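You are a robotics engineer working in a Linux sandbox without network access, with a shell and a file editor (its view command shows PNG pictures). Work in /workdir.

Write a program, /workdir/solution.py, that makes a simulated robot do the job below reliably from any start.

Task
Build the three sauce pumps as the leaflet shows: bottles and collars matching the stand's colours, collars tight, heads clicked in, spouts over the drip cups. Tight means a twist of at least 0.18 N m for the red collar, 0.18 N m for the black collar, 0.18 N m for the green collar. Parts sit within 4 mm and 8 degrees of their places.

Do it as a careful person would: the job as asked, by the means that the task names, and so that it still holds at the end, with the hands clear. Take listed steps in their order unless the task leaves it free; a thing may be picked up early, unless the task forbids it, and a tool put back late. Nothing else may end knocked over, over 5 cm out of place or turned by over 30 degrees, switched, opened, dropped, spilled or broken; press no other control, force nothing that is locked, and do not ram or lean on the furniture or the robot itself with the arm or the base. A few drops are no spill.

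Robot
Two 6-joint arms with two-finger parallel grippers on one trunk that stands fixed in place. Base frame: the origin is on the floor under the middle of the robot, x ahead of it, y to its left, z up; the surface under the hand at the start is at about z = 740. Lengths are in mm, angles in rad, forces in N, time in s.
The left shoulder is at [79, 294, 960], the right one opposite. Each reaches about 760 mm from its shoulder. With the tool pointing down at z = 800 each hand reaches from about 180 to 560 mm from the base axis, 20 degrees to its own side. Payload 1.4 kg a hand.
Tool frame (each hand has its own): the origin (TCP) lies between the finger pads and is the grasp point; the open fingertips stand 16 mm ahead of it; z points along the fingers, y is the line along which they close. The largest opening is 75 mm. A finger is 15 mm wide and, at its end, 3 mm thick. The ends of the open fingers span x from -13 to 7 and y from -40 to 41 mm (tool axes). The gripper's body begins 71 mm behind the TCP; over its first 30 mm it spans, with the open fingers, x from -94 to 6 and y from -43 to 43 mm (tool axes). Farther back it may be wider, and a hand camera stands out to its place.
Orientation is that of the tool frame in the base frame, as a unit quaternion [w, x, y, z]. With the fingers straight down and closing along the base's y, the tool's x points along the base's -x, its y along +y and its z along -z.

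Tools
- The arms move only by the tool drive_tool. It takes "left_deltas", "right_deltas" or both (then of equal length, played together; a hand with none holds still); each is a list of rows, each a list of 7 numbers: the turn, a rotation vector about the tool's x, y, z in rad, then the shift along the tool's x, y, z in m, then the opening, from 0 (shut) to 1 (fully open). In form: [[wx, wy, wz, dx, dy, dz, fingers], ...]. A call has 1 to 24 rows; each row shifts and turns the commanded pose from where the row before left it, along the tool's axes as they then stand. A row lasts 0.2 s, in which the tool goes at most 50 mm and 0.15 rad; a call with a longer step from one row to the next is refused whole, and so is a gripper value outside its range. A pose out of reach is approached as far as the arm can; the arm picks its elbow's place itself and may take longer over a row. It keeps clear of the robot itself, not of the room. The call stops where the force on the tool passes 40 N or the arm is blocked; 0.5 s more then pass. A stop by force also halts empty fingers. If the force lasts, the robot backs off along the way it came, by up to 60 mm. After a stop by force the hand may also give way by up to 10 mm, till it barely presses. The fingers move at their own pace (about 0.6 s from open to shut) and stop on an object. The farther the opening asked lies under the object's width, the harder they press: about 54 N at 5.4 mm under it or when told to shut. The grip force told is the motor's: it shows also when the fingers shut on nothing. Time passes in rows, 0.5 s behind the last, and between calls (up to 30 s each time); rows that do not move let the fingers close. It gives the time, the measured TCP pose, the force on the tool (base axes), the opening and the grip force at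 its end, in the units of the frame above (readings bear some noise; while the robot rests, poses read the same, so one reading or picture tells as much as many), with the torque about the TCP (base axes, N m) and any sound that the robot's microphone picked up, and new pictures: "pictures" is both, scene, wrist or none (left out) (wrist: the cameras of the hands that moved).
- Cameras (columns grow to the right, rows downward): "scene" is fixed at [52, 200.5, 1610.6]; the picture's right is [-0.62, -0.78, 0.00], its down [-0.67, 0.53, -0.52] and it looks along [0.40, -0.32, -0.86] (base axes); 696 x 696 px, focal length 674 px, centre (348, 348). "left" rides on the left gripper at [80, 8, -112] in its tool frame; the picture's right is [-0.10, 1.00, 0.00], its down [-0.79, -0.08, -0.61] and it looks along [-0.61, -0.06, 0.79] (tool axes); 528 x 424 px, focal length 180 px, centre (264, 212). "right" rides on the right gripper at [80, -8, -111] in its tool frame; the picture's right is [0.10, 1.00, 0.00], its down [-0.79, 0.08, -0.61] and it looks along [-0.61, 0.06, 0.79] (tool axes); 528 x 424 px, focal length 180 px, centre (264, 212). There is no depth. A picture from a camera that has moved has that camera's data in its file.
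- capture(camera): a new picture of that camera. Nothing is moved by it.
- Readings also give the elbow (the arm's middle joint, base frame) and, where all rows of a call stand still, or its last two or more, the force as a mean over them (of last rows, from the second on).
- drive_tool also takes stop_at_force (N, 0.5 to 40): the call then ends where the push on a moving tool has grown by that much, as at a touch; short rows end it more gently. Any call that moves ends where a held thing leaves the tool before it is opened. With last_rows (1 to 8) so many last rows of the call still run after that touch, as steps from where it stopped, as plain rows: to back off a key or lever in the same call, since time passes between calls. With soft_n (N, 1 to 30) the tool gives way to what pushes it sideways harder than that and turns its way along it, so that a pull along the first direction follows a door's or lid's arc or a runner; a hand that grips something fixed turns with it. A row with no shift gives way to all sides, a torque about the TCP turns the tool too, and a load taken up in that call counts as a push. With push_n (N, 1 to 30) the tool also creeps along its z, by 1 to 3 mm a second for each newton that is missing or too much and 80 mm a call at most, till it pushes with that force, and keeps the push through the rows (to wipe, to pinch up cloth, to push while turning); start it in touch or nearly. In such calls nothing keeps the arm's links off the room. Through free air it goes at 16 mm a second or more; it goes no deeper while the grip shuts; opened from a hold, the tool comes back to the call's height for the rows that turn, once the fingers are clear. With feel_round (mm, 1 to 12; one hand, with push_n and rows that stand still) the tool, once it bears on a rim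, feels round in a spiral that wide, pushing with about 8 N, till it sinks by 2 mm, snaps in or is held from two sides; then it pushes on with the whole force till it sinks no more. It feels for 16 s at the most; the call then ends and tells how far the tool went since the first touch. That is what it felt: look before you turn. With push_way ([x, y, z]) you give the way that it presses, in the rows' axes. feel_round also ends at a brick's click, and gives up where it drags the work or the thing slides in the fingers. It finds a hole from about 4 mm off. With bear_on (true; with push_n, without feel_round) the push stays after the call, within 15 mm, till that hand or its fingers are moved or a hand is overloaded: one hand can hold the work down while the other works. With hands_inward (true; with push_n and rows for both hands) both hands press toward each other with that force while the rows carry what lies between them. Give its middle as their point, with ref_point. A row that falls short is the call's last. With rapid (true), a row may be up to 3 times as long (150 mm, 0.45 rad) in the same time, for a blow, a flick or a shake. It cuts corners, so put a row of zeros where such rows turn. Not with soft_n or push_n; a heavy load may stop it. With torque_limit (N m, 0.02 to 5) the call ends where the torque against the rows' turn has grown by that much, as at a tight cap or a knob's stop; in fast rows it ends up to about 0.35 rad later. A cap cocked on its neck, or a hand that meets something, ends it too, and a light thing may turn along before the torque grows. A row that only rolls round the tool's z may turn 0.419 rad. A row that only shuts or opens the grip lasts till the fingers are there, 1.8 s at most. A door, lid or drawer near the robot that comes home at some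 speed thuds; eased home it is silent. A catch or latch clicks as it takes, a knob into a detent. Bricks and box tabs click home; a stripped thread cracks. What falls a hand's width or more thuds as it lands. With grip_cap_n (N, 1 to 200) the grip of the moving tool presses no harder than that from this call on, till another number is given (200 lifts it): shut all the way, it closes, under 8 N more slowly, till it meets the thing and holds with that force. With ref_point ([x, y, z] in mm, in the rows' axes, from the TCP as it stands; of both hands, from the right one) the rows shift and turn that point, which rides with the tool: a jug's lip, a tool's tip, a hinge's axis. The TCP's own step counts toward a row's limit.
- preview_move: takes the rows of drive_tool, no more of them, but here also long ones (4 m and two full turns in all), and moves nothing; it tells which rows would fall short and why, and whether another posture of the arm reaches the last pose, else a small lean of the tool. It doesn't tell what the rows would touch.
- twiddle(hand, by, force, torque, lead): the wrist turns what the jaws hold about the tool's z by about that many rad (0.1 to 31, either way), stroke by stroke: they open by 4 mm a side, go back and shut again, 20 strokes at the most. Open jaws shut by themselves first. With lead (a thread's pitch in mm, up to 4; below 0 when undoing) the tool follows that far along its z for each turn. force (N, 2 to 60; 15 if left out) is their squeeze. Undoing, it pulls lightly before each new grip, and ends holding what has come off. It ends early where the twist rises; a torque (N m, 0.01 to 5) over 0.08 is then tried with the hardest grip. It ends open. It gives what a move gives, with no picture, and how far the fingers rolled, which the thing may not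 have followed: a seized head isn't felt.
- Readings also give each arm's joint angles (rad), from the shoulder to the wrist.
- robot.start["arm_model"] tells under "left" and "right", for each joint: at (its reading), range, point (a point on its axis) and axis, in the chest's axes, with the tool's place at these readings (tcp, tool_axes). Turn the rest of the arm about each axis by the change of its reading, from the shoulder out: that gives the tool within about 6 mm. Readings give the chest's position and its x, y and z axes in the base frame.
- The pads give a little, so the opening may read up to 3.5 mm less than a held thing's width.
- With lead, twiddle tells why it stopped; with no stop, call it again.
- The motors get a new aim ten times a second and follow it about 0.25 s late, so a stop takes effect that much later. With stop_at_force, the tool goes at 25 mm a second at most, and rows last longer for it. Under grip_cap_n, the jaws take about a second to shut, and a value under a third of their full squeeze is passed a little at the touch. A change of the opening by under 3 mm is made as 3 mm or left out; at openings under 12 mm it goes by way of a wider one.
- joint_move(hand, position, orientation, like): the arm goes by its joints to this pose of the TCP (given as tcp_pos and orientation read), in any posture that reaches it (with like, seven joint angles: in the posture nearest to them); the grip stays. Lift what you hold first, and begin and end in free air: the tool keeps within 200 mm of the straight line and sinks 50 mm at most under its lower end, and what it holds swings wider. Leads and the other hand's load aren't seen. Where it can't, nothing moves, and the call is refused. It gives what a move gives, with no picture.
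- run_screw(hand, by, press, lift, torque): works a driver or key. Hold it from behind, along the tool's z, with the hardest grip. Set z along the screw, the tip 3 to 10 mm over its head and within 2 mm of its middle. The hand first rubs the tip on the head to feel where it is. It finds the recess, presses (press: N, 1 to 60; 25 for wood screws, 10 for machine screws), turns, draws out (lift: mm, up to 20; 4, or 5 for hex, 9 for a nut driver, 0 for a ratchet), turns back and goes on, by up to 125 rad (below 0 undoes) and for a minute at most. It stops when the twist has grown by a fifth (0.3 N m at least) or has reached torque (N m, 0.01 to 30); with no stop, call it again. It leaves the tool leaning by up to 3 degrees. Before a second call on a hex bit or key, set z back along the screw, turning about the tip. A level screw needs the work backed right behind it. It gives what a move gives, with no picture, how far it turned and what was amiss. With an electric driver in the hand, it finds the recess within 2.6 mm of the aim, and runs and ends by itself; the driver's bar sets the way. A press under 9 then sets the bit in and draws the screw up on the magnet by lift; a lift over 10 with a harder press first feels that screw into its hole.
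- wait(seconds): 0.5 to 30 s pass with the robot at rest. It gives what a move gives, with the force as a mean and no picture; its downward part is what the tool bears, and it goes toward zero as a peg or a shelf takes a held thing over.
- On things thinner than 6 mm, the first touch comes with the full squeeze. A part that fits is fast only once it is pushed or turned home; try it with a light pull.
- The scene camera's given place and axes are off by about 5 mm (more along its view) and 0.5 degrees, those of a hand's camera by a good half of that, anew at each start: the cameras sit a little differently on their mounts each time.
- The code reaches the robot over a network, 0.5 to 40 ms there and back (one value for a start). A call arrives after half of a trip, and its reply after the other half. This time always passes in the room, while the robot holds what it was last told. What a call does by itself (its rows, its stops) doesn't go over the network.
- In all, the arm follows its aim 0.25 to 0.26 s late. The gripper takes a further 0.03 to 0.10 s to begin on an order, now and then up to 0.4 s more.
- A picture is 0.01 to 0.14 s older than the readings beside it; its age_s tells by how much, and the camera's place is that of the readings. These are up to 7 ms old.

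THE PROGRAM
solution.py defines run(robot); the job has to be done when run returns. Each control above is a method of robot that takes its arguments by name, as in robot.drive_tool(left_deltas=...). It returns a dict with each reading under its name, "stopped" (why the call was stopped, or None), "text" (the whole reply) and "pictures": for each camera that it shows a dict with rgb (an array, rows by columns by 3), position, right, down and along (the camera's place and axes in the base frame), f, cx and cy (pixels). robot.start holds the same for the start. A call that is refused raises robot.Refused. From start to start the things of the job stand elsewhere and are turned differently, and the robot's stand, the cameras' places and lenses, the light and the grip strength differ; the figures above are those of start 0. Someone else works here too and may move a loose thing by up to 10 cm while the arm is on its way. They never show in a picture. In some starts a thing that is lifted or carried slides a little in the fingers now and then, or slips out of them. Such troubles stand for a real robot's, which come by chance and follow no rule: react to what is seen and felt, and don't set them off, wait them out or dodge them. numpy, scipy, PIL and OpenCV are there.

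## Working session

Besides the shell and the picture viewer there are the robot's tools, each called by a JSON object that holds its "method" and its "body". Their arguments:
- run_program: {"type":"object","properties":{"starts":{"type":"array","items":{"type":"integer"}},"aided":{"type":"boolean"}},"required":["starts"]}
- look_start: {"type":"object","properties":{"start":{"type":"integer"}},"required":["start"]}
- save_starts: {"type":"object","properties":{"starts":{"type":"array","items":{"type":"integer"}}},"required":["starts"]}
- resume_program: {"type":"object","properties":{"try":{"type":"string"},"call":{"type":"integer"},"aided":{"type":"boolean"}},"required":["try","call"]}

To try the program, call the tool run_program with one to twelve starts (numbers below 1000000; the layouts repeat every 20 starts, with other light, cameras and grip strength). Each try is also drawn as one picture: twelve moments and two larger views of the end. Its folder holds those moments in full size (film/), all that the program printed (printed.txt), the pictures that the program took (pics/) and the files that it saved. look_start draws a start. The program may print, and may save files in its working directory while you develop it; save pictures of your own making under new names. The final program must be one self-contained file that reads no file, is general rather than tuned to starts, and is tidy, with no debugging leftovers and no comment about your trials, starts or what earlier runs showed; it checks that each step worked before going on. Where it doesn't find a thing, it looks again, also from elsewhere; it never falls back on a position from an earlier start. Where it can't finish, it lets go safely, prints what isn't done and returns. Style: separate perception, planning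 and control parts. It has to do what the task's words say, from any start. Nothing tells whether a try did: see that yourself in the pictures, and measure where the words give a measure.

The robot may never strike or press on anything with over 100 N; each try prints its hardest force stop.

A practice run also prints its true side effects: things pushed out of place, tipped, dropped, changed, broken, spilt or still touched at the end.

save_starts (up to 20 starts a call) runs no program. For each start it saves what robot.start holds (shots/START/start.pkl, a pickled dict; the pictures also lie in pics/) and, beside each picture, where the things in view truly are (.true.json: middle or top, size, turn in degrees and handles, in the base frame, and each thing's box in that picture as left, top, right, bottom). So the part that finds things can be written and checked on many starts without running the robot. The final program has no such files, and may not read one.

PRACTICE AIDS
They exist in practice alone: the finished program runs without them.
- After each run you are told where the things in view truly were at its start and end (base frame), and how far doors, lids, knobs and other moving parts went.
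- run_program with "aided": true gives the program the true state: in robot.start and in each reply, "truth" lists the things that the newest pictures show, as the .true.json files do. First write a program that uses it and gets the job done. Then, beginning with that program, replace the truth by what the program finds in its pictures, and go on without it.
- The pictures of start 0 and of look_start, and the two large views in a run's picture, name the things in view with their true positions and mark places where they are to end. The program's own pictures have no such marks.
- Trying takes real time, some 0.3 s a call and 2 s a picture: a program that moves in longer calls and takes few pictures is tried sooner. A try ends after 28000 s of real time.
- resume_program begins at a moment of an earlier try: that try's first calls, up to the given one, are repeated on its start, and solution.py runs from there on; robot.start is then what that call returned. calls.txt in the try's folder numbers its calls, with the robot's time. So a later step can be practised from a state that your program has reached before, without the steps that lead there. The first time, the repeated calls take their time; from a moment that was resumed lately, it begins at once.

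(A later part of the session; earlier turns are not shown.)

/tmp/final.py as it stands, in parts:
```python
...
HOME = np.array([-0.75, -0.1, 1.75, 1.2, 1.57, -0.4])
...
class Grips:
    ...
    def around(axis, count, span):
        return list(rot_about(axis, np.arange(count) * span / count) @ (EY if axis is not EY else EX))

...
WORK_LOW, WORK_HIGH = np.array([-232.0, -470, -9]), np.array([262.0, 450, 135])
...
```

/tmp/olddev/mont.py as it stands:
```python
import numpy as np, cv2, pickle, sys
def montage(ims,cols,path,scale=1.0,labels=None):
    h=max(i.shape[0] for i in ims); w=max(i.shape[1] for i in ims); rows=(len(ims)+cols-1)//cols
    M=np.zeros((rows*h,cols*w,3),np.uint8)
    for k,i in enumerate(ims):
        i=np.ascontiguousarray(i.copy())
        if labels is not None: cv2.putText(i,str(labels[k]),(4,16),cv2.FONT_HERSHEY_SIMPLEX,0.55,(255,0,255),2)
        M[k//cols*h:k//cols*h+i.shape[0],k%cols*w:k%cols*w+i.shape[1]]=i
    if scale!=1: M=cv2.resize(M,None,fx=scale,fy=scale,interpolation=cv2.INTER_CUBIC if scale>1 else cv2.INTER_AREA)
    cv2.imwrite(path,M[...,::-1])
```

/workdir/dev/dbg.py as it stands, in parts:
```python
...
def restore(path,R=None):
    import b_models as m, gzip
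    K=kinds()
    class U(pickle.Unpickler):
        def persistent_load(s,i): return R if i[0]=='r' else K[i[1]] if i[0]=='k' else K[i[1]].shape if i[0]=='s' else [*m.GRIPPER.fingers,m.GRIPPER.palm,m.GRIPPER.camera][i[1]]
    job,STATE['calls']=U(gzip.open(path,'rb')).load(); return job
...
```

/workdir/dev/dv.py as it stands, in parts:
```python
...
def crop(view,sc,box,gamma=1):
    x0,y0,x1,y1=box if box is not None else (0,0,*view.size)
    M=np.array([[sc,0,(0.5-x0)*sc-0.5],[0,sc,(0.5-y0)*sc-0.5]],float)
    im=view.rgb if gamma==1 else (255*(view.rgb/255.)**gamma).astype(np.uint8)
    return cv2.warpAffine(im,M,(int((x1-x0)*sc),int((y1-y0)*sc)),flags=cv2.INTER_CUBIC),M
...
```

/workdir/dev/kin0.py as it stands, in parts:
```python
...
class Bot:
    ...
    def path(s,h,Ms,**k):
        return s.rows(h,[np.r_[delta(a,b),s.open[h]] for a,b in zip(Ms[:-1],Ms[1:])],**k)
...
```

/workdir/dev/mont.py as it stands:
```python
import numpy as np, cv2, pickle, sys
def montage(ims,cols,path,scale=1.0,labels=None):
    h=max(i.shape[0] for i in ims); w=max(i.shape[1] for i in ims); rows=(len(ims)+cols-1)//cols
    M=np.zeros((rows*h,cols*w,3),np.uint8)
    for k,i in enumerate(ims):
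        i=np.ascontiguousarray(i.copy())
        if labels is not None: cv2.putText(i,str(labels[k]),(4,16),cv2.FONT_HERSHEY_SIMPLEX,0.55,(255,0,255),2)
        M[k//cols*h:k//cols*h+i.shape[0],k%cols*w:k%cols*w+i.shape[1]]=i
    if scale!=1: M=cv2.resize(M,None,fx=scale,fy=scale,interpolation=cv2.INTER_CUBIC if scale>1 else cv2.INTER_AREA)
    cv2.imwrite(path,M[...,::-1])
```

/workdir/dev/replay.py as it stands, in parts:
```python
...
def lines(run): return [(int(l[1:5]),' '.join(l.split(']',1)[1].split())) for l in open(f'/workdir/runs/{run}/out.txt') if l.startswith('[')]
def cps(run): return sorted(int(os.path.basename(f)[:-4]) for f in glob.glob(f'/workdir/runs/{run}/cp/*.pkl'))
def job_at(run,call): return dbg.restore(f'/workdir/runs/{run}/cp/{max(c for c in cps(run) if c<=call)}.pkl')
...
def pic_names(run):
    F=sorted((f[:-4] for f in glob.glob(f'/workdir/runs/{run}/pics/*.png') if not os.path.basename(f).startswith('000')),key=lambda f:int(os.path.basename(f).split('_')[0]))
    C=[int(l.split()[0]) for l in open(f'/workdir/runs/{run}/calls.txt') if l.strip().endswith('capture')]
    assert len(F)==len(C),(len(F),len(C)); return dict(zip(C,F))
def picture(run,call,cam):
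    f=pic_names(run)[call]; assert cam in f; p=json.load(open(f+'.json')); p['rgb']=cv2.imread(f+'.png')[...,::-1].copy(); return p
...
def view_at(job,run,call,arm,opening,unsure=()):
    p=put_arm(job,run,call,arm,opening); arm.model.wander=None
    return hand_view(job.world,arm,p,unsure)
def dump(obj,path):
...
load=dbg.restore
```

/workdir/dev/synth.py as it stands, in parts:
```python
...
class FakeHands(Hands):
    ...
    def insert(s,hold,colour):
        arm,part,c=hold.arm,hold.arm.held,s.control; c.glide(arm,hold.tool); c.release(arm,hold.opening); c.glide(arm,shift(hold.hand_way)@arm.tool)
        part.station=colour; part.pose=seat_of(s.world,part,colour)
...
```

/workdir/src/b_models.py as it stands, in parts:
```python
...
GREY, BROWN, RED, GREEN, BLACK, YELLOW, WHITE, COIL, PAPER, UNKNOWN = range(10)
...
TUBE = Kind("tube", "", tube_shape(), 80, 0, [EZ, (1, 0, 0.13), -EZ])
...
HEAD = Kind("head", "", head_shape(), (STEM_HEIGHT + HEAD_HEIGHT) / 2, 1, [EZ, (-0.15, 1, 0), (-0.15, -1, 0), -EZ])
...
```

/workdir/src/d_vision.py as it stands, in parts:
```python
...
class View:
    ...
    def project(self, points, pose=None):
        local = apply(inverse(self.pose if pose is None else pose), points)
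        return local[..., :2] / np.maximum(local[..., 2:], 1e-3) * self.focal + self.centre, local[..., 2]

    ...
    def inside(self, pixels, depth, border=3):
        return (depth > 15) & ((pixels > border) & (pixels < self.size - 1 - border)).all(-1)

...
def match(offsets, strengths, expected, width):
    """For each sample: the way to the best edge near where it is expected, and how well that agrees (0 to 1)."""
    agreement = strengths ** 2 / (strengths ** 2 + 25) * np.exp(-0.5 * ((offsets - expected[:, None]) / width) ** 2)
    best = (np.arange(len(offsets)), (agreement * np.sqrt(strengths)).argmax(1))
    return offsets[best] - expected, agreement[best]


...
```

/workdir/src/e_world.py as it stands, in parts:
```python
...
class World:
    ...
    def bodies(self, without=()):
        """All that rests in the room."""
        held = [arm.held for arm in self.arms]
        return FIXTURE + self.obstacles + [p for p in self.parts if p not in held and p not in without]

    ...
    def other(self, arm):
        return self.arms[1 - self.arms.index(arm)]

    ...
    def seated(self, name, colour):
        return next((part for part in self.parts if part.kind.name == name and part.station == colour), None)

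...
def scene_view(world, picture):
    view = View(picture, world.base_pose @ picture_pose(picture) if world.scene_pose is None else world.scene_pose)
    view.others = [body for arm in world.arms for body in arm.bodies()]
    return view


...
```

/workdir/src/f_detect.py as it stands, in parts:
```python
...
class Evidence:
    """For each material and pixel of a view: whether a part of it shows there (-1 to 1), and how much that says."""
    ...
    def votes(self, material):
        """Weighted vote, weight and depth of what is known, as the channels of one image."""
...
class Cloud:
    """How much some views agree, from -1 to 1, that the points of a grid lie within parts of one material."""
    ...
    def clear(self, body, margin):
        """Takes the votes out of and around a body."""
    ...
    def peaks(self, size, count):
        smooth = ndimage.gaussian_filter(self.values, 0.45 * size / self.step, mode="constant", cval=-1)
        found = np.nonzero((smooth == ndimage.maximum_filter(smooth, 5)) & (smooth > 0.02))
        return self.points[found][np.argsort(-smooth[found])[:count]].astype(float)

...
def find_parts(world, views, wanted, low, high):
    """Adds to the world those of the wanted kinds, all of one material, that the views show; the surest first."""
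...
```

```bash
cd /workdir && mkdir -p cache/sv && cat > dev/sv.py <<'E'
"views of a run's survey (or any call range), rebuilt and cached"
from replay import *
np.set_printoptions(precision=2,suppress=True,linewidth=200)
def survey_range(run):
    L=lines(run); a=next((c for c,t in L if t.startswith('FRESH')),0)
    b=min(c for c in cps(run) if c>a); return a,b
def survey_views(run,rng=None):
    a,b=rng or survey_range(run); path=f'/workdir/cache/sv/{run}_{a}.pkl'
    if os.path.exists(path): return load(path)
    job=dbg.restore(f'/workdir/runs/{run}/cp/{min(c for c in cps(run) if c>=b)}.pkl'); w=job.world; views=[]
    looked={c:t.split()[1] for c,t in lines(run) if a<c<=b and t.startswith('look ')}
    for c,f in pic_names(run).items():
        if c in looked:
            arm=w.arms[looked[c]=='r']; w.other(arm).q=HOME; v=view_at(job,run,c,arm,25); v.call=c
            if v.located: views.append(v)
        elif a+4<c<=b and 'scene' in f and not any(getattr(v,'call',0)==-1 for v in views):
            for arm in w.arms: arm.q=HOME
            v=scene_view(w,picture(run,c,'scene')); v.call=-1; views.append(v)
    dump((w,views),path); return w,views
E
cat > /tmp/t.py <<'E'
import sys; sys.path.insert(0,'/workdir/dev')
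from sv import *
import f_detect
w,views=survey_views('053_start243'); print(len(views),[v.call for v in views])
f_detect.P=lambda *a:print(*a); f_detect.tell_truth=lambda p:''
peak=np.array([-182,-109,0.])
low,high=WORK_LOW,WORK_HIGH
ev=[Evidence(v,w.bodies()) for v in views]
cloud=Cloud(ev,WHITE,low,high,4.0)
for b in w.bodies(): cloud.clear(b,0)
print(cloud.peaks(HEAD.thickness,12), HEAD.thickness, TUBE.thickness)
w.rejected=[]; find_parts(w,views,[HEAD],low,high)
for p in w.rejected: print(p.kind,p.middle,p.debug)
ims=[]
for v,e in zip(views,ev):
    px,d=v.project(peak)
    if v.inside(px,d,0) and d<400:
        box=around(v,peak,45); im,M=crop(v,3,box); vt=e.votes(WHITE)
        vv=cv2.warpAffine(vt[...,0],M,im.shape[1::-1]); col=np.dstack([np.clip(-vv,0,1),np.clip(vv,0,1),0*vv])*255
        ims+=[im,col.astype(np.uint8)]
montage(ims[:30],6,'/workdir/pics/m.png')
E
python /tmp/t.py
```

```text
29 [361, -1, 364, 371, 374, 376, 379, 382, 384, 387, 389, 393, 396, 399, 401, 403, 405, 407, 409, 411, 413, 415, 421, 423, 425, 427, 429, 431, 433]
[[ -44.    2.   15.]
 [ 164. -246.   19.]
 [-176. -114.   15.]
 [  60. -386.   23.]
 [-216.  -50.    3.]
 [ 156. -186.   43.]
 [-204. -106.   -1.]
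 [  76.  -26.   47.]
 [ -12.   94.   19.]
 [ -12.   82.   23.]
 [-216.  -86.    3.]
 [  80.  -42.   19.]] 8.75 10.219743246741606
head [-204.27 -122.59   -0.44] (np.float64(0.8087113189319195), np.float64(0.37570834077132886), 434, [])
head [-50.45 -29.12  29.72] (np.float64(0.8182222982534366), np.float64(0.24840125550066583), 372, [])
head [ 182.45 -272.61    9.66] (np.float64(0.529271852904589), np.float64(0.25450131461172665), 201, [])
head [-198.26 -116.02   30.89] (np.float64(0.5219586653534246), np.float64(0.2746109841906139), 332, [])
head [ 63.72 -56.31  29.55] (np.float64(0.5005559658061702), np.float64(0.21861684185431118), 206, [])
head [21.24 89.69 16.29] (np.float64(0.4954367805445867), np.float64(0.20994868379698076), 404, [])
head [ 180.55 -191.21   43.31] (np.float64(0.20487783601546938), np.float64(0.2581323217762974), 174, [])
head [-209.75  -89.69    0.21] (np.float64(0.2269514697250048), np.float64(0.13145852308561085), 429, [])
head [  51.64 -353.01    9.71] (np.float64(-0.07681278209603498), np.float64(0.08053765290082143), 391, [])
```

View /workdir/pics/m.png

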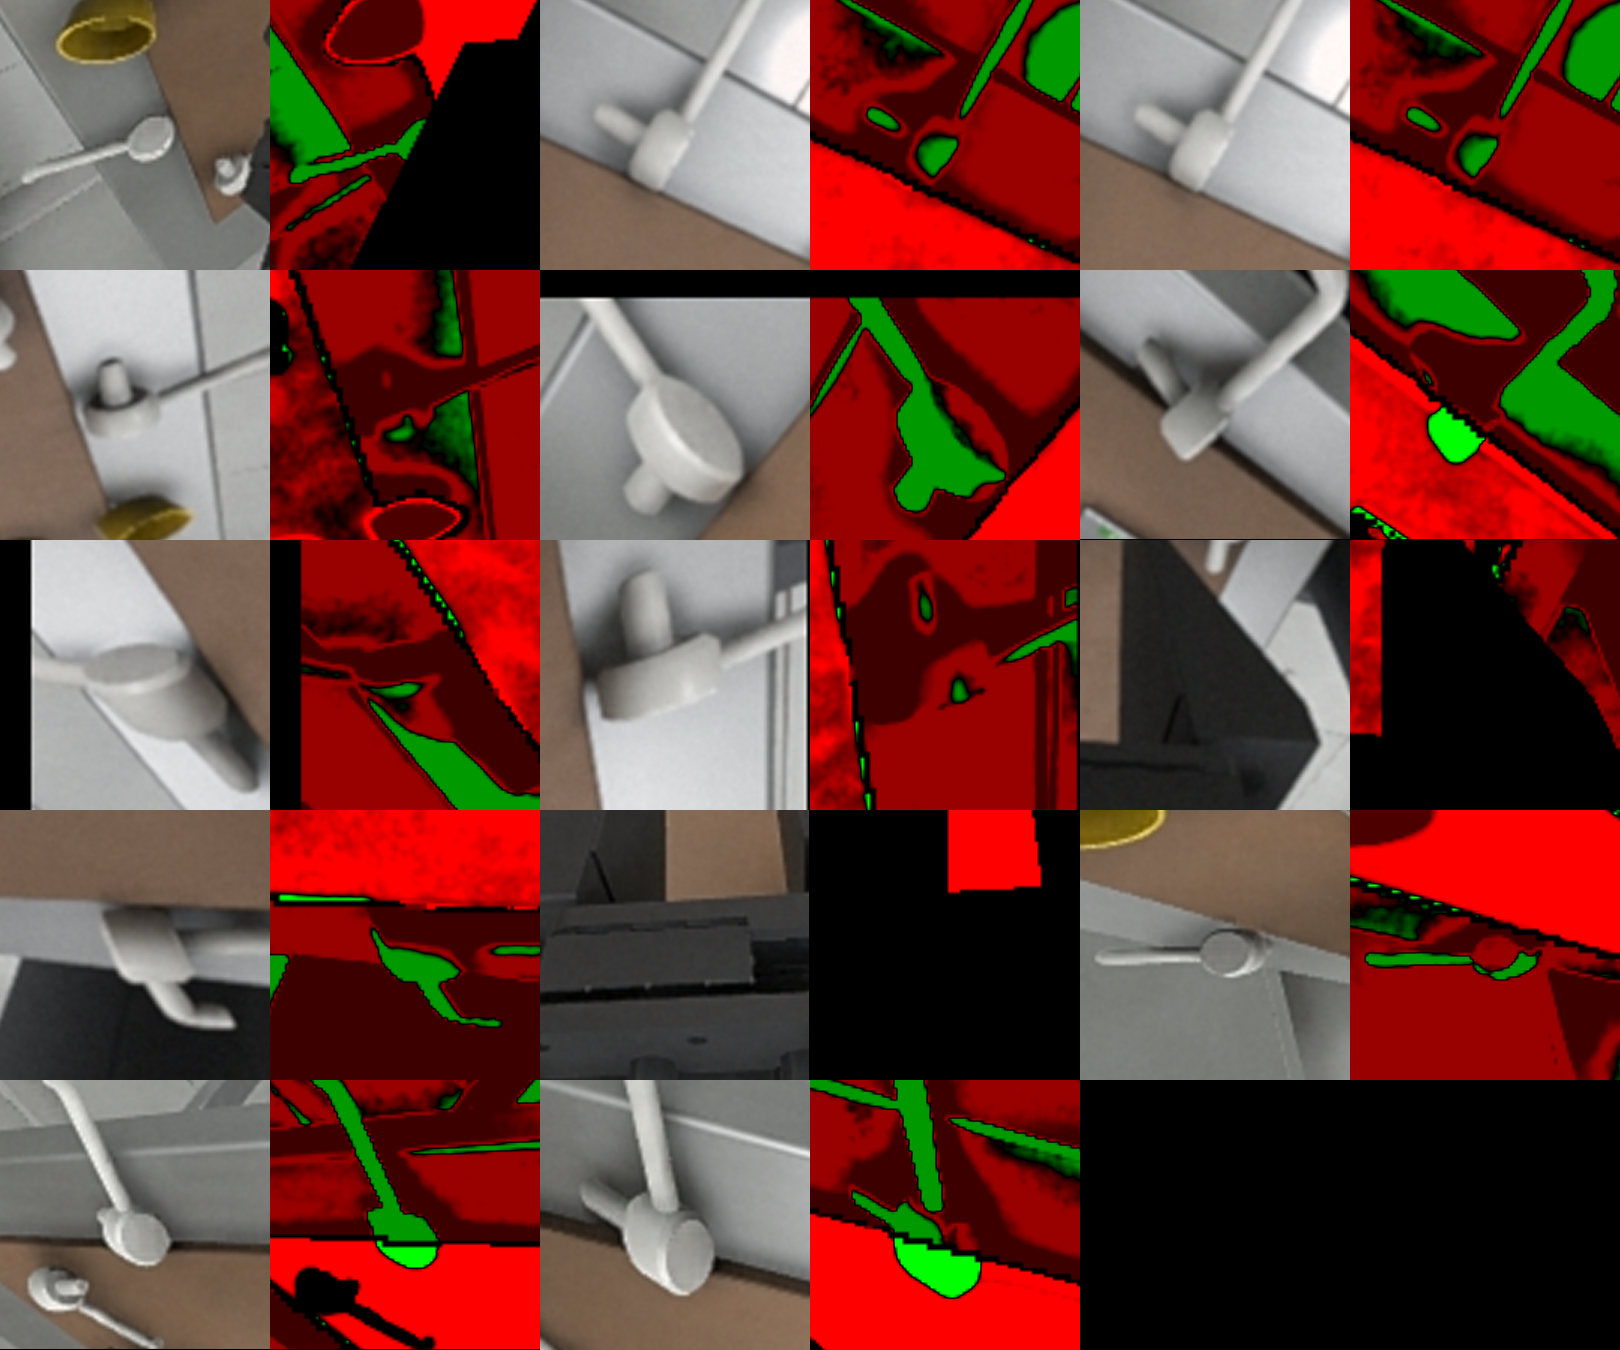

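```bash
cd /workdir && nproc && cat dev/synth.py
```

```text
2
"""synth.py FIRST LAST: the job's planning on made-up layouts, with an ideal arm and perfect sight"""
import sys,os; os.environ['OMP_NUM_THREADS']='1'
if 'm_job' not in sys.modules: sys.path[:0]=[os.environ.get('SRC','/workdir/src'),'/workdir/dev']
from m_job import *
import dbg,pickle,time,io,traceback,contextlib
CPS=pickle.load(open('/workdir/cache/first_cps.pkl','rb'))
POOL={}
def pool():
    if not POOL:
        if os.path.exists('/workdir/cache/pool.pkl'): POOL.update(pickle.load(open('/workdir/cache/pool.pkl','rb'))); return POOL
        for p in CPS.values():
            for q in dbg.restore(p).world.parts: POOL.setdefault(q.kind.name,[]).append(q.pose)
        pickle.dump(POOL,open('/workdir/cache/pool.pkl','wb'))
    return POOL
def drop(kind,pose,rng):
    pts=np.vstack([kind.corners,kind.skin]); pose=turned(pose,rot_between(kind.nearest_rest(pose),EZ),apply(pose,kind.anchor))
    def settle(P):
        c=apply(P,pts); return shift(-(c[...,2]-ground(c)).min(-1)[...,None]*EZ)@P
    pose=settle(pose)
    if np.ptp(ground(apply(pose,pts)))>0:
        for s in 0.04*0.85**np.arange(25):
            w=np.vstack([np.zeros(3),rng.normal(0,s,(24,3))*(1,1,0)]); a=apply(pose,kind.anchor)
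            P=settle(shift(a)@frame(rot(w),np.zeros((25,3)))@shift(-a)@pose); pose=P[apply(P,kind.anchor)[:,2].argmin()]
    return pose
def layout(seed):
    rng=np.random.default_rng(seed); pool(); job=dbg.restore(CPS[rng.integers(20)]); W=job.world; W.parts=[]
    if seed%3==0:
        want=np.array([rng.choice([440,490,540],p=[.4,.4,.2]),rng.choice([-40,-90,-140,-190,-240]),0])+np.r_[rng.normal(0,8,2),0]
        back=shift((-want-W.base_pose[:3,3])*(1,1,0)); W.base_pose=back@W.base_pose
        for a in W.arms: a.model.move_frame(back)
    for a in W.arms: a.q=HOME.copy(); a.seen_miss=np.zeros(6)
    for kind in KIT: W.parts.append(draw(W,kind,rng,W.parts))
    return job
def draw(W,kind,rng,others,holders=True):
    for _ in range(3000):
        pose=POOL[kind.name][rng.integers(len(POOL[kind.name]))]; part=Part(kind,pose)
        if berth_of(part).guided and kind in (TUBE,SPRING,HEAD):
            if holders and all(norm(o.middle-part.middle)>40 for o in others): return part
            continue
        m=part.middle; to=np.r_[m[:2]+rng.normal(0,25,2),m[2]]; lying=abs(pose[2,2])<.5
        if not(-195<to[0]<(235 if kind.name=='bottle' and lying else 210) and -412<to[1]<362): continue
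        if np.hypot(max(abs(to[0]-125)-15,0),max(abs(to[1]+255)-80,0))<15: continue
        part.pose=drop(kind,shift(to-m)@turned(pose,rot(rng.uniform(-np.pi,np.pi)*EZ),m),rng); sk=apply(part.pose,np.vstack([kind.skin,kind.corners]))
        if (ground(sk)==PLATE_Z).any() or kind.nearest_rest(part.pose)[2]<0.9 or kind is SPRING and kind.nearest_rest(part.pose)[2]<0.99: continue
        if min(b.distance(sk,5).min() for b in FIXTURE[1:]+W.obstacles)<1 or FIXTURE[0].distance(sk,5).min()<-1: continue
        if not(kind is TUBE or lying and kind is not HEAD) and W.obstacles[0].distance(sk,30).min()<14: continue
        if min([o.distance(sk,40).min() for o in others]+[40])<rng.choice([8,20,30]): continue
        return part
    raise RuntimeError('no room')
class FakeControl(Controller):
    def __init__(s,world): s.world=world; s.fingers={a:1.0 for a in world.arms}
    def drive(s,arm,steps,**o):
        steps=np.asarray(steps); s.check_reach(arm,steps); pose=arm.chain.forward(arm.q)
        for m in frame(rot(steps[:,:3]),steps[:,3:]): pose=pose@m
        arm.q=arm.chain.inverse(pose)[0]
        if arm.held: arm.held.pose=arm.tool@arm.in_hand
    def set_fingers(s,arm,width,**o): s.fingers[arm]=width/75; arm.opening=min(width,75)
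class FakeLook:
    def __init__(s,control,random): s.control,s.world,s.random=control,control.world,random; s.all=list(s.world.parts)
    def search(s,place=None):
        for a in s.world.arms: s.control.park(a)
        s.world.parts=list(s.all)
class FakeHands(Hands):
    def take(s,part,hold,earlier):
        arm,c=hold.arm,s.control; part.pose=hold.part_pose; s.failed_grips.append(hold.tool); c.set_fingers(arm,hold.opening)
        c.go(arm,arm.readings_for(shift(hold.hand_way)@hold.tool)); c.glide(arm,hold.tool,9); arm.opening=hold.width-1
        site,closing=apply(inverse(part.pose),hold.site),hold.closing@part.pose[:3,:3]; ih=inverse(arm.tool)@part.pose
        ih=turned(ih,rot_between(ih[:3,:3]@closing,EY),apply(ih,site)); arm.held,arm.site=part,site; arm.in_hand=shift(-apply(ih,site)[1]*EY)@ih
        arm.in_hand=turned(shift(s.random.normal(0,.6,3)*(1,0,1))@arm.in_hand,rot(s.random.normal(0,1*DEG)*EY),np.zeros(3))
        c.glide(arm,shift(hold.part_way)@arm.tool); s.failed_grips.pop(); s.takes+=1
    def bring(s,hold): s.control.go(hold.arm,hold.arm.readings_for(shift(hold.part_way)@hold.tool)); return True
    def put_down(s,hold):
        arm,part,c=hold.arm,hold.arm.held,s.control; c.glide(arm,hold.tool); c.release(arm,hold.opening); c.glide(arm,shift(hold.hand_way)@arm.tool)
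        if part.kind.hover(part.pose)>4: dbg.P('DROPPED',part.kind,part.kind.hover(part.pose))
        part.pose=laid_to_rest(part.kind,shift(-part.kind.hover(part.pose)*EZ)@part.pose)
    def lower_and_let_go(s,arm): dbg.P('DROPPED short',arm.held.kind); part=arm.held; arm.held=None; part.pose=drop(part.kind,part.pose,s.random); raise Setback('short',part.middle)
    def insert(s,hold,colour):
        arm,part,c=hold.arm,hold.arm.held,s.control; c.glide(arm,hold.tool); c.release(arm,hold.opening); c.glide(arm,shift(hold.hand_way)@arm.tool)
        part.station=colour; part.pose=seat_of(s.world,part,colour)
    def _track(s,*a): pass
    def _close_in(s,part,height,width,angle):
        s.lookout.look=lambda *a:None; return Hands._close_in(s,part,height,width,angle)
    def tighten(s,collar):
        st=s._close_in(collar,COLLAR_HEIGHT/2+1,2*COLLAR_RADIUS,-4*np.pi); s.control.swing(st.arm,collar.middle,st.angle); s.control.swing(st.arm,collar.middle,-st.angle)
        if abs(st.angle)<50*DEG: dbg.P('SHORT STROKE',np.degrees(st.angle))
        s.control.glide(st.arm,shift(st.hand_way)@st.arm.tool); collar.fast=True; collar.pose[2,3]=TIGHT_LEVEL
    def click_in(s,head):
        st=s._close_in(head,(STEM_HEIGHT+HEAD_HEIGHT)/2+1,2*KNOB_RADIUS,spout_miss(head)); c=head.pose[:3,3].copy()
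        if abs(st.angle)>.01: s.control.swing(st.arm,c,st.angle); head.pose=turned(head.pose,rot(st.angle*EZ),c)
        s.control.glide(st.arm,shift(rot(st.angle*EZ)@st.hand_way)@st.arm.tool); head.fast=abs(spout_miss(head))<3.5*DEG
        if not head.fast: raise Setback('head not yet')
    def tow_board(s,offset,enough=lambda:False,lead=None):
        W,c=s.world,s.control; hold=plan_towing(W,apply(W.first_place,HOLDERS_MIDDLE+offset)-HOLDERS_MIDDLE)
        if hold is None: raise Setback('no grip slides the board')
        arm=hold.arm; c.set_fingers(arm,hold.opening); c.go(arm,arm.readings_for(shift(hold.hand_way)@hold.tool))
        def place(d):
            new=inverse(shift(-d*EX)@turned(np.eye(4),rot(-d*7.5/90*DEG*EZ),HOLDERS_MIDDLE)); back=new@inverse(W.first_place); W.first_place=new
            for b in W.obstacles+W.unseen+[p for p in W.loose() if ground(p.middle)<0]: b.pose=back@b.pose
            for a in W.arms: a.model.move_frame(back)
            s.towed=d
        if not offset.any(): place(0.0)
        while s.towed<-offset[0]-1.2 and not enough(): place(min(s.towed+12,-offset[0]))
        arm.q=arm.readings_for(shift(hold.hand_way)@hold.tool); dbg.P('TOWED',s.towed)
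def fake(job,seed):
    job.control=FakeControl(job.world); job.lookout=FakeLook(job.control,np.random.default_rng(seed)); job.hands=FakeHands(job.lookout); job.hands.takes=0; job.hands.towed=0.0
    job.audit=lambda:None; job.farthest_tow=min(-job.world.base_pose[0,3]-330,155); return job
def one(seed):
    import m_job; m_job.checkpoint=lambda *a:None
    os.makedirs('/workdir/cache/synth',exist_ok=True); dbg.STATE['out']=open(f'/workdir/cache/synth/{seed}.txt','w'); t=time.process_time(); said=io.StringIO()
    try:
        job=fake(layout(seed),seed)
        for p in job.world.parts: dbg.P('PART',p.kind,p.middle,'up',p.pose[2,2],'axis',np.degrees(heading(p.pose[:3,2])))
        with contextlib.redirect_stdout(said): job.make_way(); job.complete(); job.finish()
    except Exception: return f'{seed} CRASH '+traceback.format_exc()[-600:]
    log=open(f'/workdir/cache/synth/{seed}.txt').read(); ok='All three' in said.getvalue() and 'Not' not in said.getvalue()
    sb=Counter(re.sub(r'\[.*|None','',l.split('SETBACK')[1]).strip() for l in log.splitlines() if 'SETBACK' in l and 'head not yet' not in l)
    left=[f'{p.kind}@{apply(inverse(job.world.first_place),p.middle).round()} up{p.pose[2,2]:.1f}' for p in job.lookout.all if p.station is None and not ok and p.kind.name==job.undone()[0][0]] if job.undone() else []
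    return f"{seed} {'ok  ' if ok else 'FAIL'} board{(-job.world.base_pose[:2,3]).round()} takes {job.hands.takes} tows {log.count('TOWED')} drops {log.count('DROPPED')} short {log.count('SHORT')} cpu {time.process_time()-t:.0f} {dict(sb) or ''} {' '.join(left)}"
if __name__=='__main__':
    for k in KIT: grips_of(k)
    pool(); from multiprocessing import Pool
    seeds=range(int(sys.argv[1]),int(sys.argv[2])+1) if sys.argv[1]!='-' else [int(a) for a in sys.argv[2:]]
    with Pool(2) as Q:
        for o in Q.imap_unordered(one,seeds): print(o,flush=True)
```

```bash
cd /workdir && rm -rf /tmp/srcA && cp -r src /tmp/srcA && sed -i 's/with Pool(2) as Q/with Pool(int(os.environ.get("N",2))) as Q/' dev/synth.py && (SRC=/tmp/srcA N=1 nohup python dev/synth.py 1000 1199 > cache/synth_A.txt 2>&1 &) ; cat src/h_grasps.py
```

```text
from g_paths import *

# ======================================================================================================================
# Planning: how a part is taken, and by way of which resting places it gets to its goal
# ======================================================================================================================

PAD_X, FINGER_ROOM, WAYS_IN = -1.0, 6.0, np.array([40.0, 52, 65, 80, 95, 115])
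REGRASP_COST, AWKWARD_COST, NO_WAY = 4.0, 16.0, 1e3
MOST_SKEW, DEEPEST = 28 * DEG, 13.0


@dataclass
class Grips:
    """A table of grips: the tool's pose in the part's frame, the width between the pads, and what speaks against it."""
    tools: np.ndarray
    widths: np.ndarray
    costs: np.ndarray
    sites: np.ndarray


def grip_sites(kind):
    """Places to pinch: the point, the closing directions, the width there and a cost."""
    def around(axis, count, span):
        return list(rot_about(axis, np.arange(count) * span / count) @ (EY if axis is not EY else EX))

    if kind.name == "drip cup":
        return [(on_axis(CUP_HEIGHT - 1), [EY], 2 * CUP_RADIUS, 0)]
    if kind.name == "bottle":
        return [(on_axis(z), [EY], 2 * BOTTLE_HALF, cost) for z, cost in ((68, 0), (54, 0.2), (36, 0.4))] + [
            (on_axis(BOTTLE_HEIGHT - 7), around(EZ, 6, np.pi / 2), 2 * NECK_RADIUS, 0.8)]
    if kind.name == "tube":
        return [(on_axis(z), [EY], 2 * TUBE_RADIUS, cost) for z, cost in ((106, 0), (111, 0.1), (115, 0.5), (80, 0.3))
                ] + [(on_axis(z), [EY], 8, cost) for z, cost in ((48, 1.0), (30, 1.5), (12, 2.0))]
    if kind.name == "collar":
        return [(on_axis(z), [EY], 2 * COLLAR_RADIUS, cost) for z, cost in ((9, 0), (12, 0.6))]
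    if kind.name == "spring":
        return [(on_axis(z), [EY], 2 * SPRING_RADIUS, cost) for z, cost in ((28, 0), (22, 0.1), (32, 0.5))]
    knob, spout = on_axis((STEM_HEIGHT + HEAD_HEIGHT) / 2), SPOUT_BEND - SPOUT_ROOT
    return ([(knob + z * EZ, around(EZ, 24, 2 * np.pi), 2 * KNOB_RADIUS, cost) for z, cost in ((1, 0), (-5, 0.6))] +
            [(knob + 10.5 * way, [EZ, -EZ], HEAD_HEIGHT - STEM_HEIGHT, 1.2) for way in (EY, -EY, -EX)] +
            [(SPOUT_ROOT + t * spout, around(unit(spout), 16, 2 * np.pi), 2 * SPOUT_RADIUS, cost)
             for t, cost in ((0.37, 0.6), (0.62, 1.4))] +
            [(on_axis(16), around(EZ, 12, 2 * np.pi), 2 * STEM_RADIUS, 1.0)])


def misses(kind, tools, points):
    """For each tool pose in a part's frame: whether these points on the hand stay out of the part."""
    placed = apply(tools, points)
    return kind.shape.distance(placed.reshape(-1, 3), 1).reshape(placed.shape[:2]).min(1) > -0.3


def make_grips(kind):
    rows = []
    for site, closings, width, cost in grip_sites(kind):
        for closing, (depth, extra) in itertools.product(closings, ((3, 0), (7, 0.1), (10.5, 0.4), (12.5, 1.2))):
            start = -EZ if abs(closing[2]) < 0.9 else EY
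            axes = rot_about(closing, np.arange(24 if kind.turns == 1 else 36) * (15 if kind.turns == 1 else 10) * DEG)
            axes = axes @ axes_from(start - closing * (start @ closing), closing)
            tools = frame(axes, site - axes @ (PAD_X, 0, depth))
            hand = np.vstack([GRIPPER.points(width + 0.5), GRIPPER.finger_points(width + 5)])
            tools = tools[misses(kind, tools, hand)]
            fingers = np.vstack([GRIPPER.finger_points(width + gap) for gap in (1, 6, 12)])
            risks = sum(0.8 * ~misses(kind, tools @ shift(error), fingers) for error in 3 * np.array([EX, -EX, EZ]))
            rows += [(tool, width, cost + extra + risk, site) for tool, risk in zip(tools, risks)]
    return Grips(*map(np.array, zip(*rows)))


GRIP_TABLES = {}


def grips_of(kind):
    if kind.name not in GRIP_TABLES:
        GRIP_TABLES[kind.name] = make_grips(kind)
    return GRIP_TABLES[kind.name]


def symmetries(kind):
    """The motions in a part's own frame that leave it looking the same."""
    count = kind.turns or 30
    turns = upright(np.zeros(3), np.arange(count) * 2 * np.pi / count)
    flip = frame(rot(np.pi * EX), on_axis(SPRING_HEIGHT))
    return np.concatenate([turns, turns @ flip]) if kind is SPRING else turns


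@dataclass(eq=False)
class Berth:
    """A pose at which a part lies or may be let go; the straight way down to it is lift long.

    Where something guides the part, this way is the only one. An open berth is a free place on the board.
    """
    pose: np.ndarray
    lift: float = 25.0
    cost: float = 0.0
    guided: bool = False
    open: bool = False


@dataclass
class Hold:
    """One way to take a part from a berth or to leave it there.

    closing is the direction in the part that the pads will draw into line with themselves.
    """
    arm: ArmState
    berth: Berth
    tool: np.ndarray
    part_pose: np.ndarray
    width: float
    site: np.ndarray
    closing: np.ndarray
    hand_way: np.ndarray = None
    part_way: np.ndarray = None
    opening: float = 0.0


def posture_cost(arm, tools):
    q, room = arm.model.solve(tools)
    return np.where(room > 0.03, 1.5 * (1 - ramp(room, 0.03, 0.3)) ** 2, NO_WAY), q


def crowding(clearance):
    return np.where(clearance > 0.6, 1.5 * (1 - ramp(clearance, 0.6, 5)) ** 2, NO_WAY)


class Table:
    """What each grip costs one arm at one berth, for each of the part's symmetries."""

    def __init__(self, router, arm, berth, grips):
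        self.router, self.arm, self.berth, self.grips = router, arm, berth, grips
        self.part_poses = berth.pose @ router.symmetries
        self.costs = np.full((len(grips.tools), len(self.part_poses)), NO_WAY)
        grip, turn = np.nonzero(router.above_ground(berth, grips, self.part_poses))
        tools = self.part_poses[turn] @ grips.tools[grip]
        if len(tools):
            here, _ = posture_cost(arm, tools)
            above, _ = posture_cost(arm, shift(berth.lift * EZ) @ tools)
            slant = 1 + tools[:, 2, 2]
            hooked = 8 * ramp(np.abs(tools[:, 2, 1]), 0.25, 0.6) * berth.guided
            self.costs[grip, turn] = (here + 0.5 * above + berth.cost + 1.2 * slant + hooked
                                      + router.bad_memories(tools) + 0.8 * np.maximum(-tools[:, 2, 0], 0))
        self.screened, self.holds = np.zeros(self.costs.shape, bool), {}

    def best(self):
        return self.costs.min(1)

    def screen(self, grip, turn, rank):
        """Brings the room about the hand into the cost of a grip and its rivals; rank is each one's cost elsewhere."""
        if not self.screened[grip, turn]:
            total = np.where(self.screened, np.inf, self.costs + rank[:, None])
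            total[grip, turn] = -1
            batch = np.argsort(total, axis=None)[:150]
            grips, turns = np.unravel_index(batch[total.ravel()[batch] < NO_WAY], total.shape)
            tools = self.part_poses[turns] @ self.grips.tools[grips]
            self.costs[grips, turns] += crowding(self.router.hand_clearance(tools, self.grips.widths[grips] + 5))
            self.screened[grips, turns] = True

    def hold(self, grip, turn):
        """Works out the ways to and from a grip, and brings them into its cost."""
        if (grip, turn) not in self.holds:
            pose = self.part_poses[turn]
            tool = pose @ self.grips.tools[grip]
            hold = Hold(self.arm, self.berth, tool, pose, self.grips.widths[grip], apply(pose, self.grips.sites[grip]),
                        tool[:3, 1])
            self.costs[grip, turn] += self.router.find_ways(hold)
            self.holds[grip, turn] = hold
        return self.holds[grip, turn]


def skewed_width(width, tools, closings):
    """How wide a part is for pads that stand askew to it."""
    return width + 14 * np.sin(angle_between(tools[..., :3, 1], closings))


def hand_points(tools, openings):
    """Points on the hand at tool poses, each with its own opening."""
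    side = np.zeros((len(GRIPPER.points(0)), 3))
    side[:2 * len(GRIPPER.finger_skin), 1] = np.repeat([0.5, -0.5], len(GRIPPER.finger_skin))
    local = GRIPPER.points(0) + np.reshape(openings, (-1, 1, 1)) * side
    return local @ np.swapaxes(tools[:, :3, :3], 1, 2) + tools[:, None, :3, 3]


def hand_clearances(tools, openings, bodies, ridges, bulk=3.0):
    """The room about the hand at tool poses. Its body, which lies farther from the tool's point, needs bulk more."""
    points = hand_points(tools, openings)
    thicker = np.where(np.arange(points.shape[1]) < 2 * len(GRIPPER.finger_skin), 0, bulk)
    room = (clearances(points, bodies, 9) - thicker).min(1)
    free = room > 0
    if free.any():
        openings = np.broadcast_to(openings, len(tools))[free]
        room[free] = np.minimum(room[free], ridge_clearances(tools[free], openings, ridges, 9, bulk - 1) - 1)
    return room


class Router:
    """Plans the grips and resting places by which one part gets to one of its goals.

    It shuns the tool poses that have failed. It plans as if the parts that it is ignoring were gone, and as if the
    foreseen bodies were there.
    """

    def __init__(self, world, part, goals, random, failed=(), ignoring=(), foreseen=()):
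        self.world, self.part, self.kind, self.goals, self.random = world, part, part.kind, goals, random
        self.failed, self.dead_ends = failed, []
        self.grips, self.symmetries = grips_of(part.kind), symmetries(part.kind)
        self.bodies = world.bodies([part, *ignoring]) + list(foreseen)
        self.ridges = ridges_of(self.bodies)
        self.loose = [b for b in self.bodies if isinstance(b, Part) and b.station is None]
        self.firm = [b for b in self.bodies if b not in self.loose]
        self.tables, self.ground_cache, self.stops = {}, {}, []

    def above_ground(self, berth, grips, part_poses):
        """Which grips keep the hand's outermost points above the part's own lowest level."""
        floor = 0.0 if berth.open else TABLE_Z
        key = (id(grips), *np.round(berth.pose[2, :3], 3), round(berth.pose[2, 3] - floor, 1))
        if key not in self.ground_cache:
            up = np.einsum("sj,gjk->gsk", part_poses[:, 2], grips.tools)
            lowest = (up[..., :3] @ GRIPPER.extremes.T).min(-1) + up[..., 3]
            tips = up[..., 3] + up[..., 2] * FINGERTIP - np.abs(up[..., 1]) * (grips.widths[:, None] / 2 + 5)
            self.ground_cache[key] = np.minimum(lowest, tips) > floor + 0.5
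        return self.ground_cache[key]

    def bad_memories(self, tools):
        """What it costs that these tool poses are like ones that have failed, or that lead nowhere."""
        def likeness(others, turn, way):
            return sum(np.exp(-norm(pose_step(other, tools) / np.repeat([turn, way], 3)) ** 2) for other in others)

        return 2.5 * likeness(self.failed, 0.35, 15) + 30 * likeness(self.dead_ends, 0.5, 40)

    def hand_clearance(self, tools, openings):
        return hand_clearances(tools, openings, self.bodies, self.ridges)

    def find_ways(self, hold):
        """Fills in how the open hand and the held part come and go; gives what that adds to the cost."""
        back, own = -hold.tool[:3, 2], Body(self.kind.shape, hold.part_pose)
        steps = np.array([0, 0.1, 0.25, 0.45, 0.7, 1])[:, None]

        def along(way, shares):
            tools = shift(shares * way) @ hold.tool
            posture, q = posture_cost(hold.arm, tools)
            return tools, posture.max() + crowding(link_clearances(hold.arm, q[[0, -1]], self.bodies, 15).min() - 6)

        def far_enough(direction):
            """The shortest way after which the hand may open, shut or rise without meeting the part."""
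            for way in WAYS_IN[:, None] * direction:
                tools = shift(way + np.outer((0, 0, 0, 15, 30, 45), EZ)) @ hold.tool
                if own.distance(hand_points(tools, (0, 25, 50, *[span + 10] * 3)).reshape(-1, 3), 12).min() > 10:
                    return [way]
            return []

        options, span = [], skewed_width(hold.width, hold.tool, hold.closing)
        for way, room in itertools.product(sum(map(far_enough, unit([back, back + EZ, EZ])), []), (FINGER_ROOM, 3)):
            opening = min(span + 2 * room, MAX_OPENING)
            tools, cost = along(way, steps)
            if cost < NO_WAY:
                cost += crowding(self.hand_clearance(tools, opening).min() + 0.5) + 0.1 * (FINGER_ROOM - room)
                cost += crowding(own.distance(hand_points(tools, opening).reshape(-1, 3), 9).min() + 1.5)
                options.append((cost, way, opening))
        hand_cost, hold.hand_way, hold.opening = min(options, key=lambda option: option[0], default=(NO_WAY, None, 0))
        if hand_cost >= NO_WAY:
            return NO_WAY
        options, skin = [], apply(hold.part_pose, self.kind.skin)
        for extra, way in self.part_ways(hold):
            shares = np.linspace(0, 1, int(norm(way) / 7) + 2)[:, None]
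            tools, cost = along(way, shares)
            room = self.hand_clearance(tools, hold.width) if cost < NO_WAY else np.zeros(1)
            if room.min() > 0.3:
                cost += max(min(room[0], 5) - room.min(), 0)
                if not hold.berth.guided:
                    swept = skin + (shares * way)[:, None]
                    firm, loose = (clearances(swept, bodies, 8).min(1) for bodies in (self.firm, self.loose))
                    cost += NO_WAY * (firm.min() < min(firm[0], 0) - 1.5 or firm[-1] < 4)
                    cost += 0.4 * np.clip(min(loose[0], 0) - 1 - loose.min(), 0, 6) + max(8 - firm[3:].min(), 0)
                options.append((cost + extra, way))
                if cost < 0.5:
                    break
        part_cost, hold.part_way = min(options, key=lambda option: option[0], default=(NO_WAY, None))
        return 0.3 * (hand_cost + part_cost) if part_cost < NO_WAY else NO_WAY

    def part_ways(self, hold):
        yield 0, hold.berth.lift * EZ
        if not hold.berth.guided and not hold.berth.open:
            sideways = circle_points(np.zeros(3), EZ, 1, 10)[0]
            yield 1, 45 * unit(EZ - hold.tool[:3, 2])
            yield 2, 22 * unit(EZ - hold.tool[:3, 2])
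            yield 2, 18 * EZ
            for length, rise in ((45, 30), (70, 22), (110, 22)):
                for way in sideways[np.argsort(sideways[:, 0])]:
                    yield 1.5 + length / 50, length * way + rise * EZ

    def table(self, arm, berth, grips):
        if (arm, berth, id(grips)) not in self.tables:
            self.tables[arm, berth, id(grips)] = Table(self, arm, berth, grips)
        return self.tables[arm, berth, id(grips)]

    def free_places(self, count, farthest=125):
        """Berths on the board at which the part may be put down."""
        rests = [up for up in self.kind.rests if up[2] > -0.9 or self.kind.turns == 1]
        rests = [up for up in rests if up[2] < 0.9 or self.kind.name not in ("tube", "head")]
        if self.part.pose[2, 2] > {"collar": -0.7, "bottle": 0.7}.get(self.kind.name, 2):
            rests = rests[:1]
        spots = np.c_[self.random.uniform((-135, -335), (farthest, 335), (1500, 2)), np.zeros(1500)]
        spots = spots[ground(spots) == 0]
        turns = np.array([standing_on(up) for up in rests])[np.arange(len(spots)) % len(rests)]
        turns = rot_about(EZ, self.random.uniform(0, 2 * np.pi, len(spots))) @ turns
        poses = frame(turns, spots - turns @ self.kind.shape.centre)
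        corners = apply(poses, self.kind.corners)
        poses = shift(-corners[..., 2].min(1)[:, None] * EZ) @ poses
        poses = poses[(np.abs(corners[..., :2]) < BOARD_HALF - 8).all((1, 2))]
        outline = apply(poses, self.kind.skin[::4])
        room = np.minimum.reduce([body.distance(outline.reshape(-1, 3), 40) for body in self.bodies[1:]])
        room = room.reshape(len(poses), -1).min(1)
        unsteady = 1.5 * (poses[:, 2, 2] < -0.9) + 2.5 * (poses[:, 2, 2] < 0.9) * (self.kind is SPRING)
        return [Berth(poses[k], cost=0.02 * (40 - room[k]) + unsteady[k], open=True)
                for k in np.argsort(-room * self.random.uniform(0.6, 1, len(room)))[:count] if room[k] > 8]

    def _cheapest(self, grips, arms, first):
        """The cheapest chain of (table, grip, each grip's cost elsewhere) as far as the tables know, and its cost."""
        def lowest(entries):
            costs = np.array([cost for cost, _ in entries])
            return costs.min(0), [entries[k][1] for k in costs.argmin(0)]

        def onward(arm, held, stop_costs):
            entries = [(self.table(arm, goal, held).best(), (goal, None)) for goal in self.goals]
            entries += [(self.table(arm, stop, held).best() + cost, (stop, rest))
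                        for stop, (cost, rest) in stop_costs.items()]
            return lowest(entries)

        def leaving(berth, ahead):
            options = []
            for arm, (cost, links) in ahead.items():
                rank = cost + self.grips.costs
                total = self.table(arm, berth, self.grips).best() + rank
                options.append((total.min(), arm, total.argmin(), rank, links[total.argmin()]))
            return min(options, key=lambda option: option[0])

        def chain(berth, option):
            _, arm, grip, rank, link = option
            taken = self.table(arm, berth, self.grips)
            return [(taken, grip, rank)] + arrival(arm, self.grips, grip, link, taken.best() + self.grips.costs)

        def arrival(arm, table, grip, link, rank):
            berth, rest = link
            return [(self.table(arm, berth, table), grip, rank)] + (chain(berth, rest) if rest else [])

        stop_costs, earlier = {}, {}
        for _ in range(3 if self.stops else 1 if first else 0):
            ahead = {arm: onward(arm, self.grips, stop_costs) for arm in self.world.arms}
            earlier, stop_costs = stop_costs, {}
            for stop in self.stops:
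                option = leaving(stop, ahead)
                stop_costs[stop] = (option[0] + REGRASP_COST, option)
        if first:
            option = leaving(first, {arm: ahead[arm] for arm in arms})
            return option[0], chain(first, option)
        cost, links = onward(arms[0], grips, earlier)
        return cost[0], arrival(arms[0], grips, 0, links[0], np.zeros(1))

    def _search(self, grips, arms, first, limit):
        """Looks into the most promising chains one by one, till none promises to be much cheaper than the best."""
        best, best_holds = NO_WAY, []
        for count in range(limit):
            cost, chain = self._cheapest(grips, arms, first)
            if cost >= min(best - 0.05 - 0.01 * count, NO_WAY - 1):
                break
            links = [(table, grip, table.costs[grip].argmin(), rank) for table, grip, rank in chain]
            elsewhere = cost - sum(table.costs[grip, turn] for table, grip, turn, _ in links)

            def total():
                return elsewhere + sum(table.costs[grip, turn] for table, grip, turn, _ in links)

            for table, grip, turn, rank in links:
                if total() < cost + 1:
                    table.screen(grip, turn, rank)
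            if total() < cost + 1:
                holds = [table.hold(grip, turn) for table, grip, turn, _ in links if total() < best]
                if total() < best:
                    best, best_holds = total(), holds
        return best, best_holds

    def _plan(self, grips, arms, first):
        best = self._search(grips, arms, first, 150)
        if best[0] > REGRASP_COST + 3 and not self.goals[0].open:
            if best[0] >= NO_WAY or not self.stops:
                self.stops += self.free_places(60)
            best = min(best, self._search(grips, arms, first, 400), key=lambda result: result[0])
        return best

    def _breed(self, arm, berth):
        """Holds for a tight spot, with their merits: grips of the table, turned and shifted bit by bit to fit."""
        random, count = self.random, 12000
        grip = random.integers(len(self.grips.tools), size=count)
        poses = berth.pose @ random.choice(self.symmetries, count)
        plain, widths = poses @ self.grips.tools[grip], self.grips.widths[grip]
        sites = (poses @ shift(self.grips.sites[grip]))[:, :3, 3]
        depths = np.sum((sites - plain[:, :3, 3]) * plain[:, :3, 2], -1)
        low, high = np.array([*[-MOST_SKEW] * 3, -4, 0, 3]), np.array([*[MOST_SKEW] * 3, 3, 0, DEEPEST])

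        def tools_of(k, genes):
            return frame(plain[k, :3, :3] @ rot(genes[:, :3]), sites[k]) @ shift(-genes[:, 3:])

        def judge(k, genes):
            tools = tools_of(k, genes)
            (q, room), openings = arm.model.solve(tools), skewed_width(widths[k], tools, plain[k, :3, 1]) + 7
            points, skew = hand_points(tools, openings), angle_between(tools[:, :3, 1], plain[k, :3, 1])
            around = clearances(points, self.bodies, 6)
            own = self.part.distance(points.reshape(-1, 3), 6).reshape(len(k), -1).min(1)
            free = np.min([around.min(1), ridge_clearances(tools, openings, self.ridges, 6) - 1, 2 * own,
                           link_clearances(arm, q, self.bodies, 15) - 6, 100 * (room - 0.025)], 0)
            return (free - 0.004 * np.maximum(3 - around, 0).sum(1) - 8 * skew ** 2 - 9 * (skew > MOST_SKEW)
                    - 0.4 * self.grips.costs[grip[k]] - 0.5 * self.bad_memories(tools))

        genes = np.c_[random.normal(0, 0.12, (count, 3)), np.full(count, PAD_X), np.zeros(count), depths]
        tools = tools_of(np.arange(count), genes)
        lowest = apply(tools, GRIPPER.extremes)[..., 2].min(1)
        k = np.flatnonzero((arm.model.solve(tools)[1] > -0.04) & (lowest > -16))[:700]
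        if not len(k):
            return []
        genes, merits = genes[k], judge(k, genes[k])
        for age, survivors in enumerate(np.repeat((48, 30, 18), 6)):
            best = np.argsort(-merits)[:survivors]
            k, genes, merits = k[best], genes[best], merits[best]
            changes = 0.89 ** age * random.normal(0, (0.12, 0.12, 0.12, 2, 0, 2), (5, len(k), 6))
            young = np.clip(genes + changes, low, high)
            rivals = np.vstack([merits, judge(np.tile(k, 5), young.reshape(-1, 6)).reshape(5, -1)])
            genes, merits = np.vstack([genes[None], young])[rivals.argmax(0), np.arange(len(k))], rivals.max(0)
        return [(merit, Hold(arm, berth, tool, poses[j], widths[j], sites[j], plain[j, :3, 1]))
                for merit, j, tool in zip(merits, k, tools_of(k, genes)) if merit > -4]

    def _snatch(self, berth):
        """The cost and the one hold that gets the part out of a tight spot, wherever it goes from there."""
        bred = [entry for arm in self.world.arms for entry in self._breed(arm, berth)]
        return min([(AWKWARD_COST - merit + self.find_ways(hold), [hold]) for merit, hold in bred] + [(NO_WAY, [])],
                   key=lambda plan: plan[0])

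    def aim_at_free_places(self, away_from=None):
        """Takes for its goals the free places on the near half of the board, those near a point aside."""
        self.goals = [place for place in self.free_places(90, 20)
                      if away_from is None or norm(place.pose[:3, 3] - away_from) > 130][:50]
        return self

    def cost_of_taking(self):
        """What it costs to lift the part from where it lies, wherever it is to go."""
        berth = berth_of(self.part)
        self.goals = [berth]
        return self._search(self.grips, self.world.arms, berth, 150)[0] / 2

    def _leads_out(self, hold):
        """Whether the hand, once it has lifted the part, can get it out into the open."""
        arm = copy.copy(hold.arm)
        arm.held, arm.in_hand, arm.opening = self.part, inverse(hold.tool) @ hold.part_pose, hold.width
        arm.q = arm.readings_for(shift(hold.part_way) @ hold.tool)
        return bool(plan_path(Space(arm, self.bodies), HOME))

    def plan_taking(self):
        """The cost and the holds, taking and leaving by turns, from where the part lies."""
        berth = berth_of(self.part)
        for _ in range(4):
            cost, holds = self._plan(self.grips, self.world.arms, berth)
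            if cost >= AWKWARD_COST:
                cost, holds = min((cost, holds), self._snatch(berth), key=lambda plan: plan[0])
            if not holds or self._leads_out(holds[0]):
                return cost, holds
            P('  dead end', describe(holds[0]))  #dbg
            self.dead_ends.append(holds[0].tool)
            self.tables.clear()
        return NO_WAY, []

    def plan_leaving(self, arm):
        """The same for a part that the arm holds. If the fingers are in the way, it is let go from higher up."""
        held = Grips(inverse(arm.in_hand)[None], np.array([arm.opening + 1]), np.zeros(1), arm.site[None])
        plan = self._plan(held, [arm], None)
        places = self.goals if self.goals[0].open else self.stops
        for rise in (6, 14, 30):
            if not plan[1]:
                places.extend(replace(place, pose=shift(rise * EZ) @ place.pose, cost=place.cost + rise / 2)
                              for place in self.free_places(40, 20 if self.goals[0].open else 125))
                plan = self._search(held, [arm], None, 200)
        return plan


def berth_of(part):
    """Where a part lies, and how far it has to go straight up to be free."""
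    axis = apply(part.pose, np.outer(np.linspace(0, part.shape.corners[:, 2].max(), 12), EZ))
    holder = {TUBE: (RACK_X, RACK_TOP), SPRING: (PEG_X, PEG_TOP), HEAD: (SOCKET_X, SOCKET_TOP)}.get(part.kind)
    if holder and abs(part.pose[2, 2]) > 0.85:
        x, top = holder
        if any(((norm(axis[:, :2] - (x, y)) < 8) & (np.abs(axis[:, 2] - top) < 8)).any() for y in HOLDER_YS):
            return Berth(part.pose, top + 14 - axis[:, 2].min(), guided=True)
    if any(norm(part.middle[:2] - (POCKET_X, y)) < 30 for y in STATION_Y.values()):
        lowest = apply(part.pose, part.kind.corners)[:, 2].min()
        return Berth(part.pose, max(FITTINGS[part.kind.name].mouth + 14 - lowest, 25), guided=True)
    return Berth(part.pose, 45.0)
```

```bash
cd /workdir && cat > dev/sits_replay.py <<'E'
"samples for the seated check: positives (tube in) and negatives (bottle alone)"
from replay import *
out=[]
for r in sorted(sum((glob.glob(f'/workdir/runs/{p}*') for p in sys.argv[1:]),[])):
    run=os.path.basename(r); L=lines(run); C=cps(run); N=pic_names(run)
    for i,(c,t) in enumerate(L):
        m=re.match(r'sits\? (tube|\w+ bottle)',t)
        if not m or c not in C: continue
        task=[s for k,s in L[:i] if s.startswith('TASK')][-1].split(); colour=task[2]
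        look=[s for k,s in L[:i] if k==c and s.startswith('look')]
        if not look: continue
        try:
            job=job_at(run,c); w=job.world; arm=w.arms[look[-1].split()[1]=='r']; part=w.seated(m[1].split()[-1],colour)
            if part is None: continue
            v=view_at(job,run,c,arm,arm.opening,[part]); sc=max(k for k,f in N.items() if k<c and 'scene' in f)
            views=[v,scene_view(w,picture(run,sc,'scene'))]
            for x in views: x.rgb=x.rgb.copy()
            out.append((run,c,w,colour,m[1]=='tube',views))
        except (KeyError,AssertionError) as e: pass
dump(out,'/workdir/cache/sits.pkl'); print(len(out))
E
time python dev/sits_replay.py 053 047_start14 046_start12
```

```text
144
real	0m31.291s
user	0m27.730s
sys	0m2.028s
```

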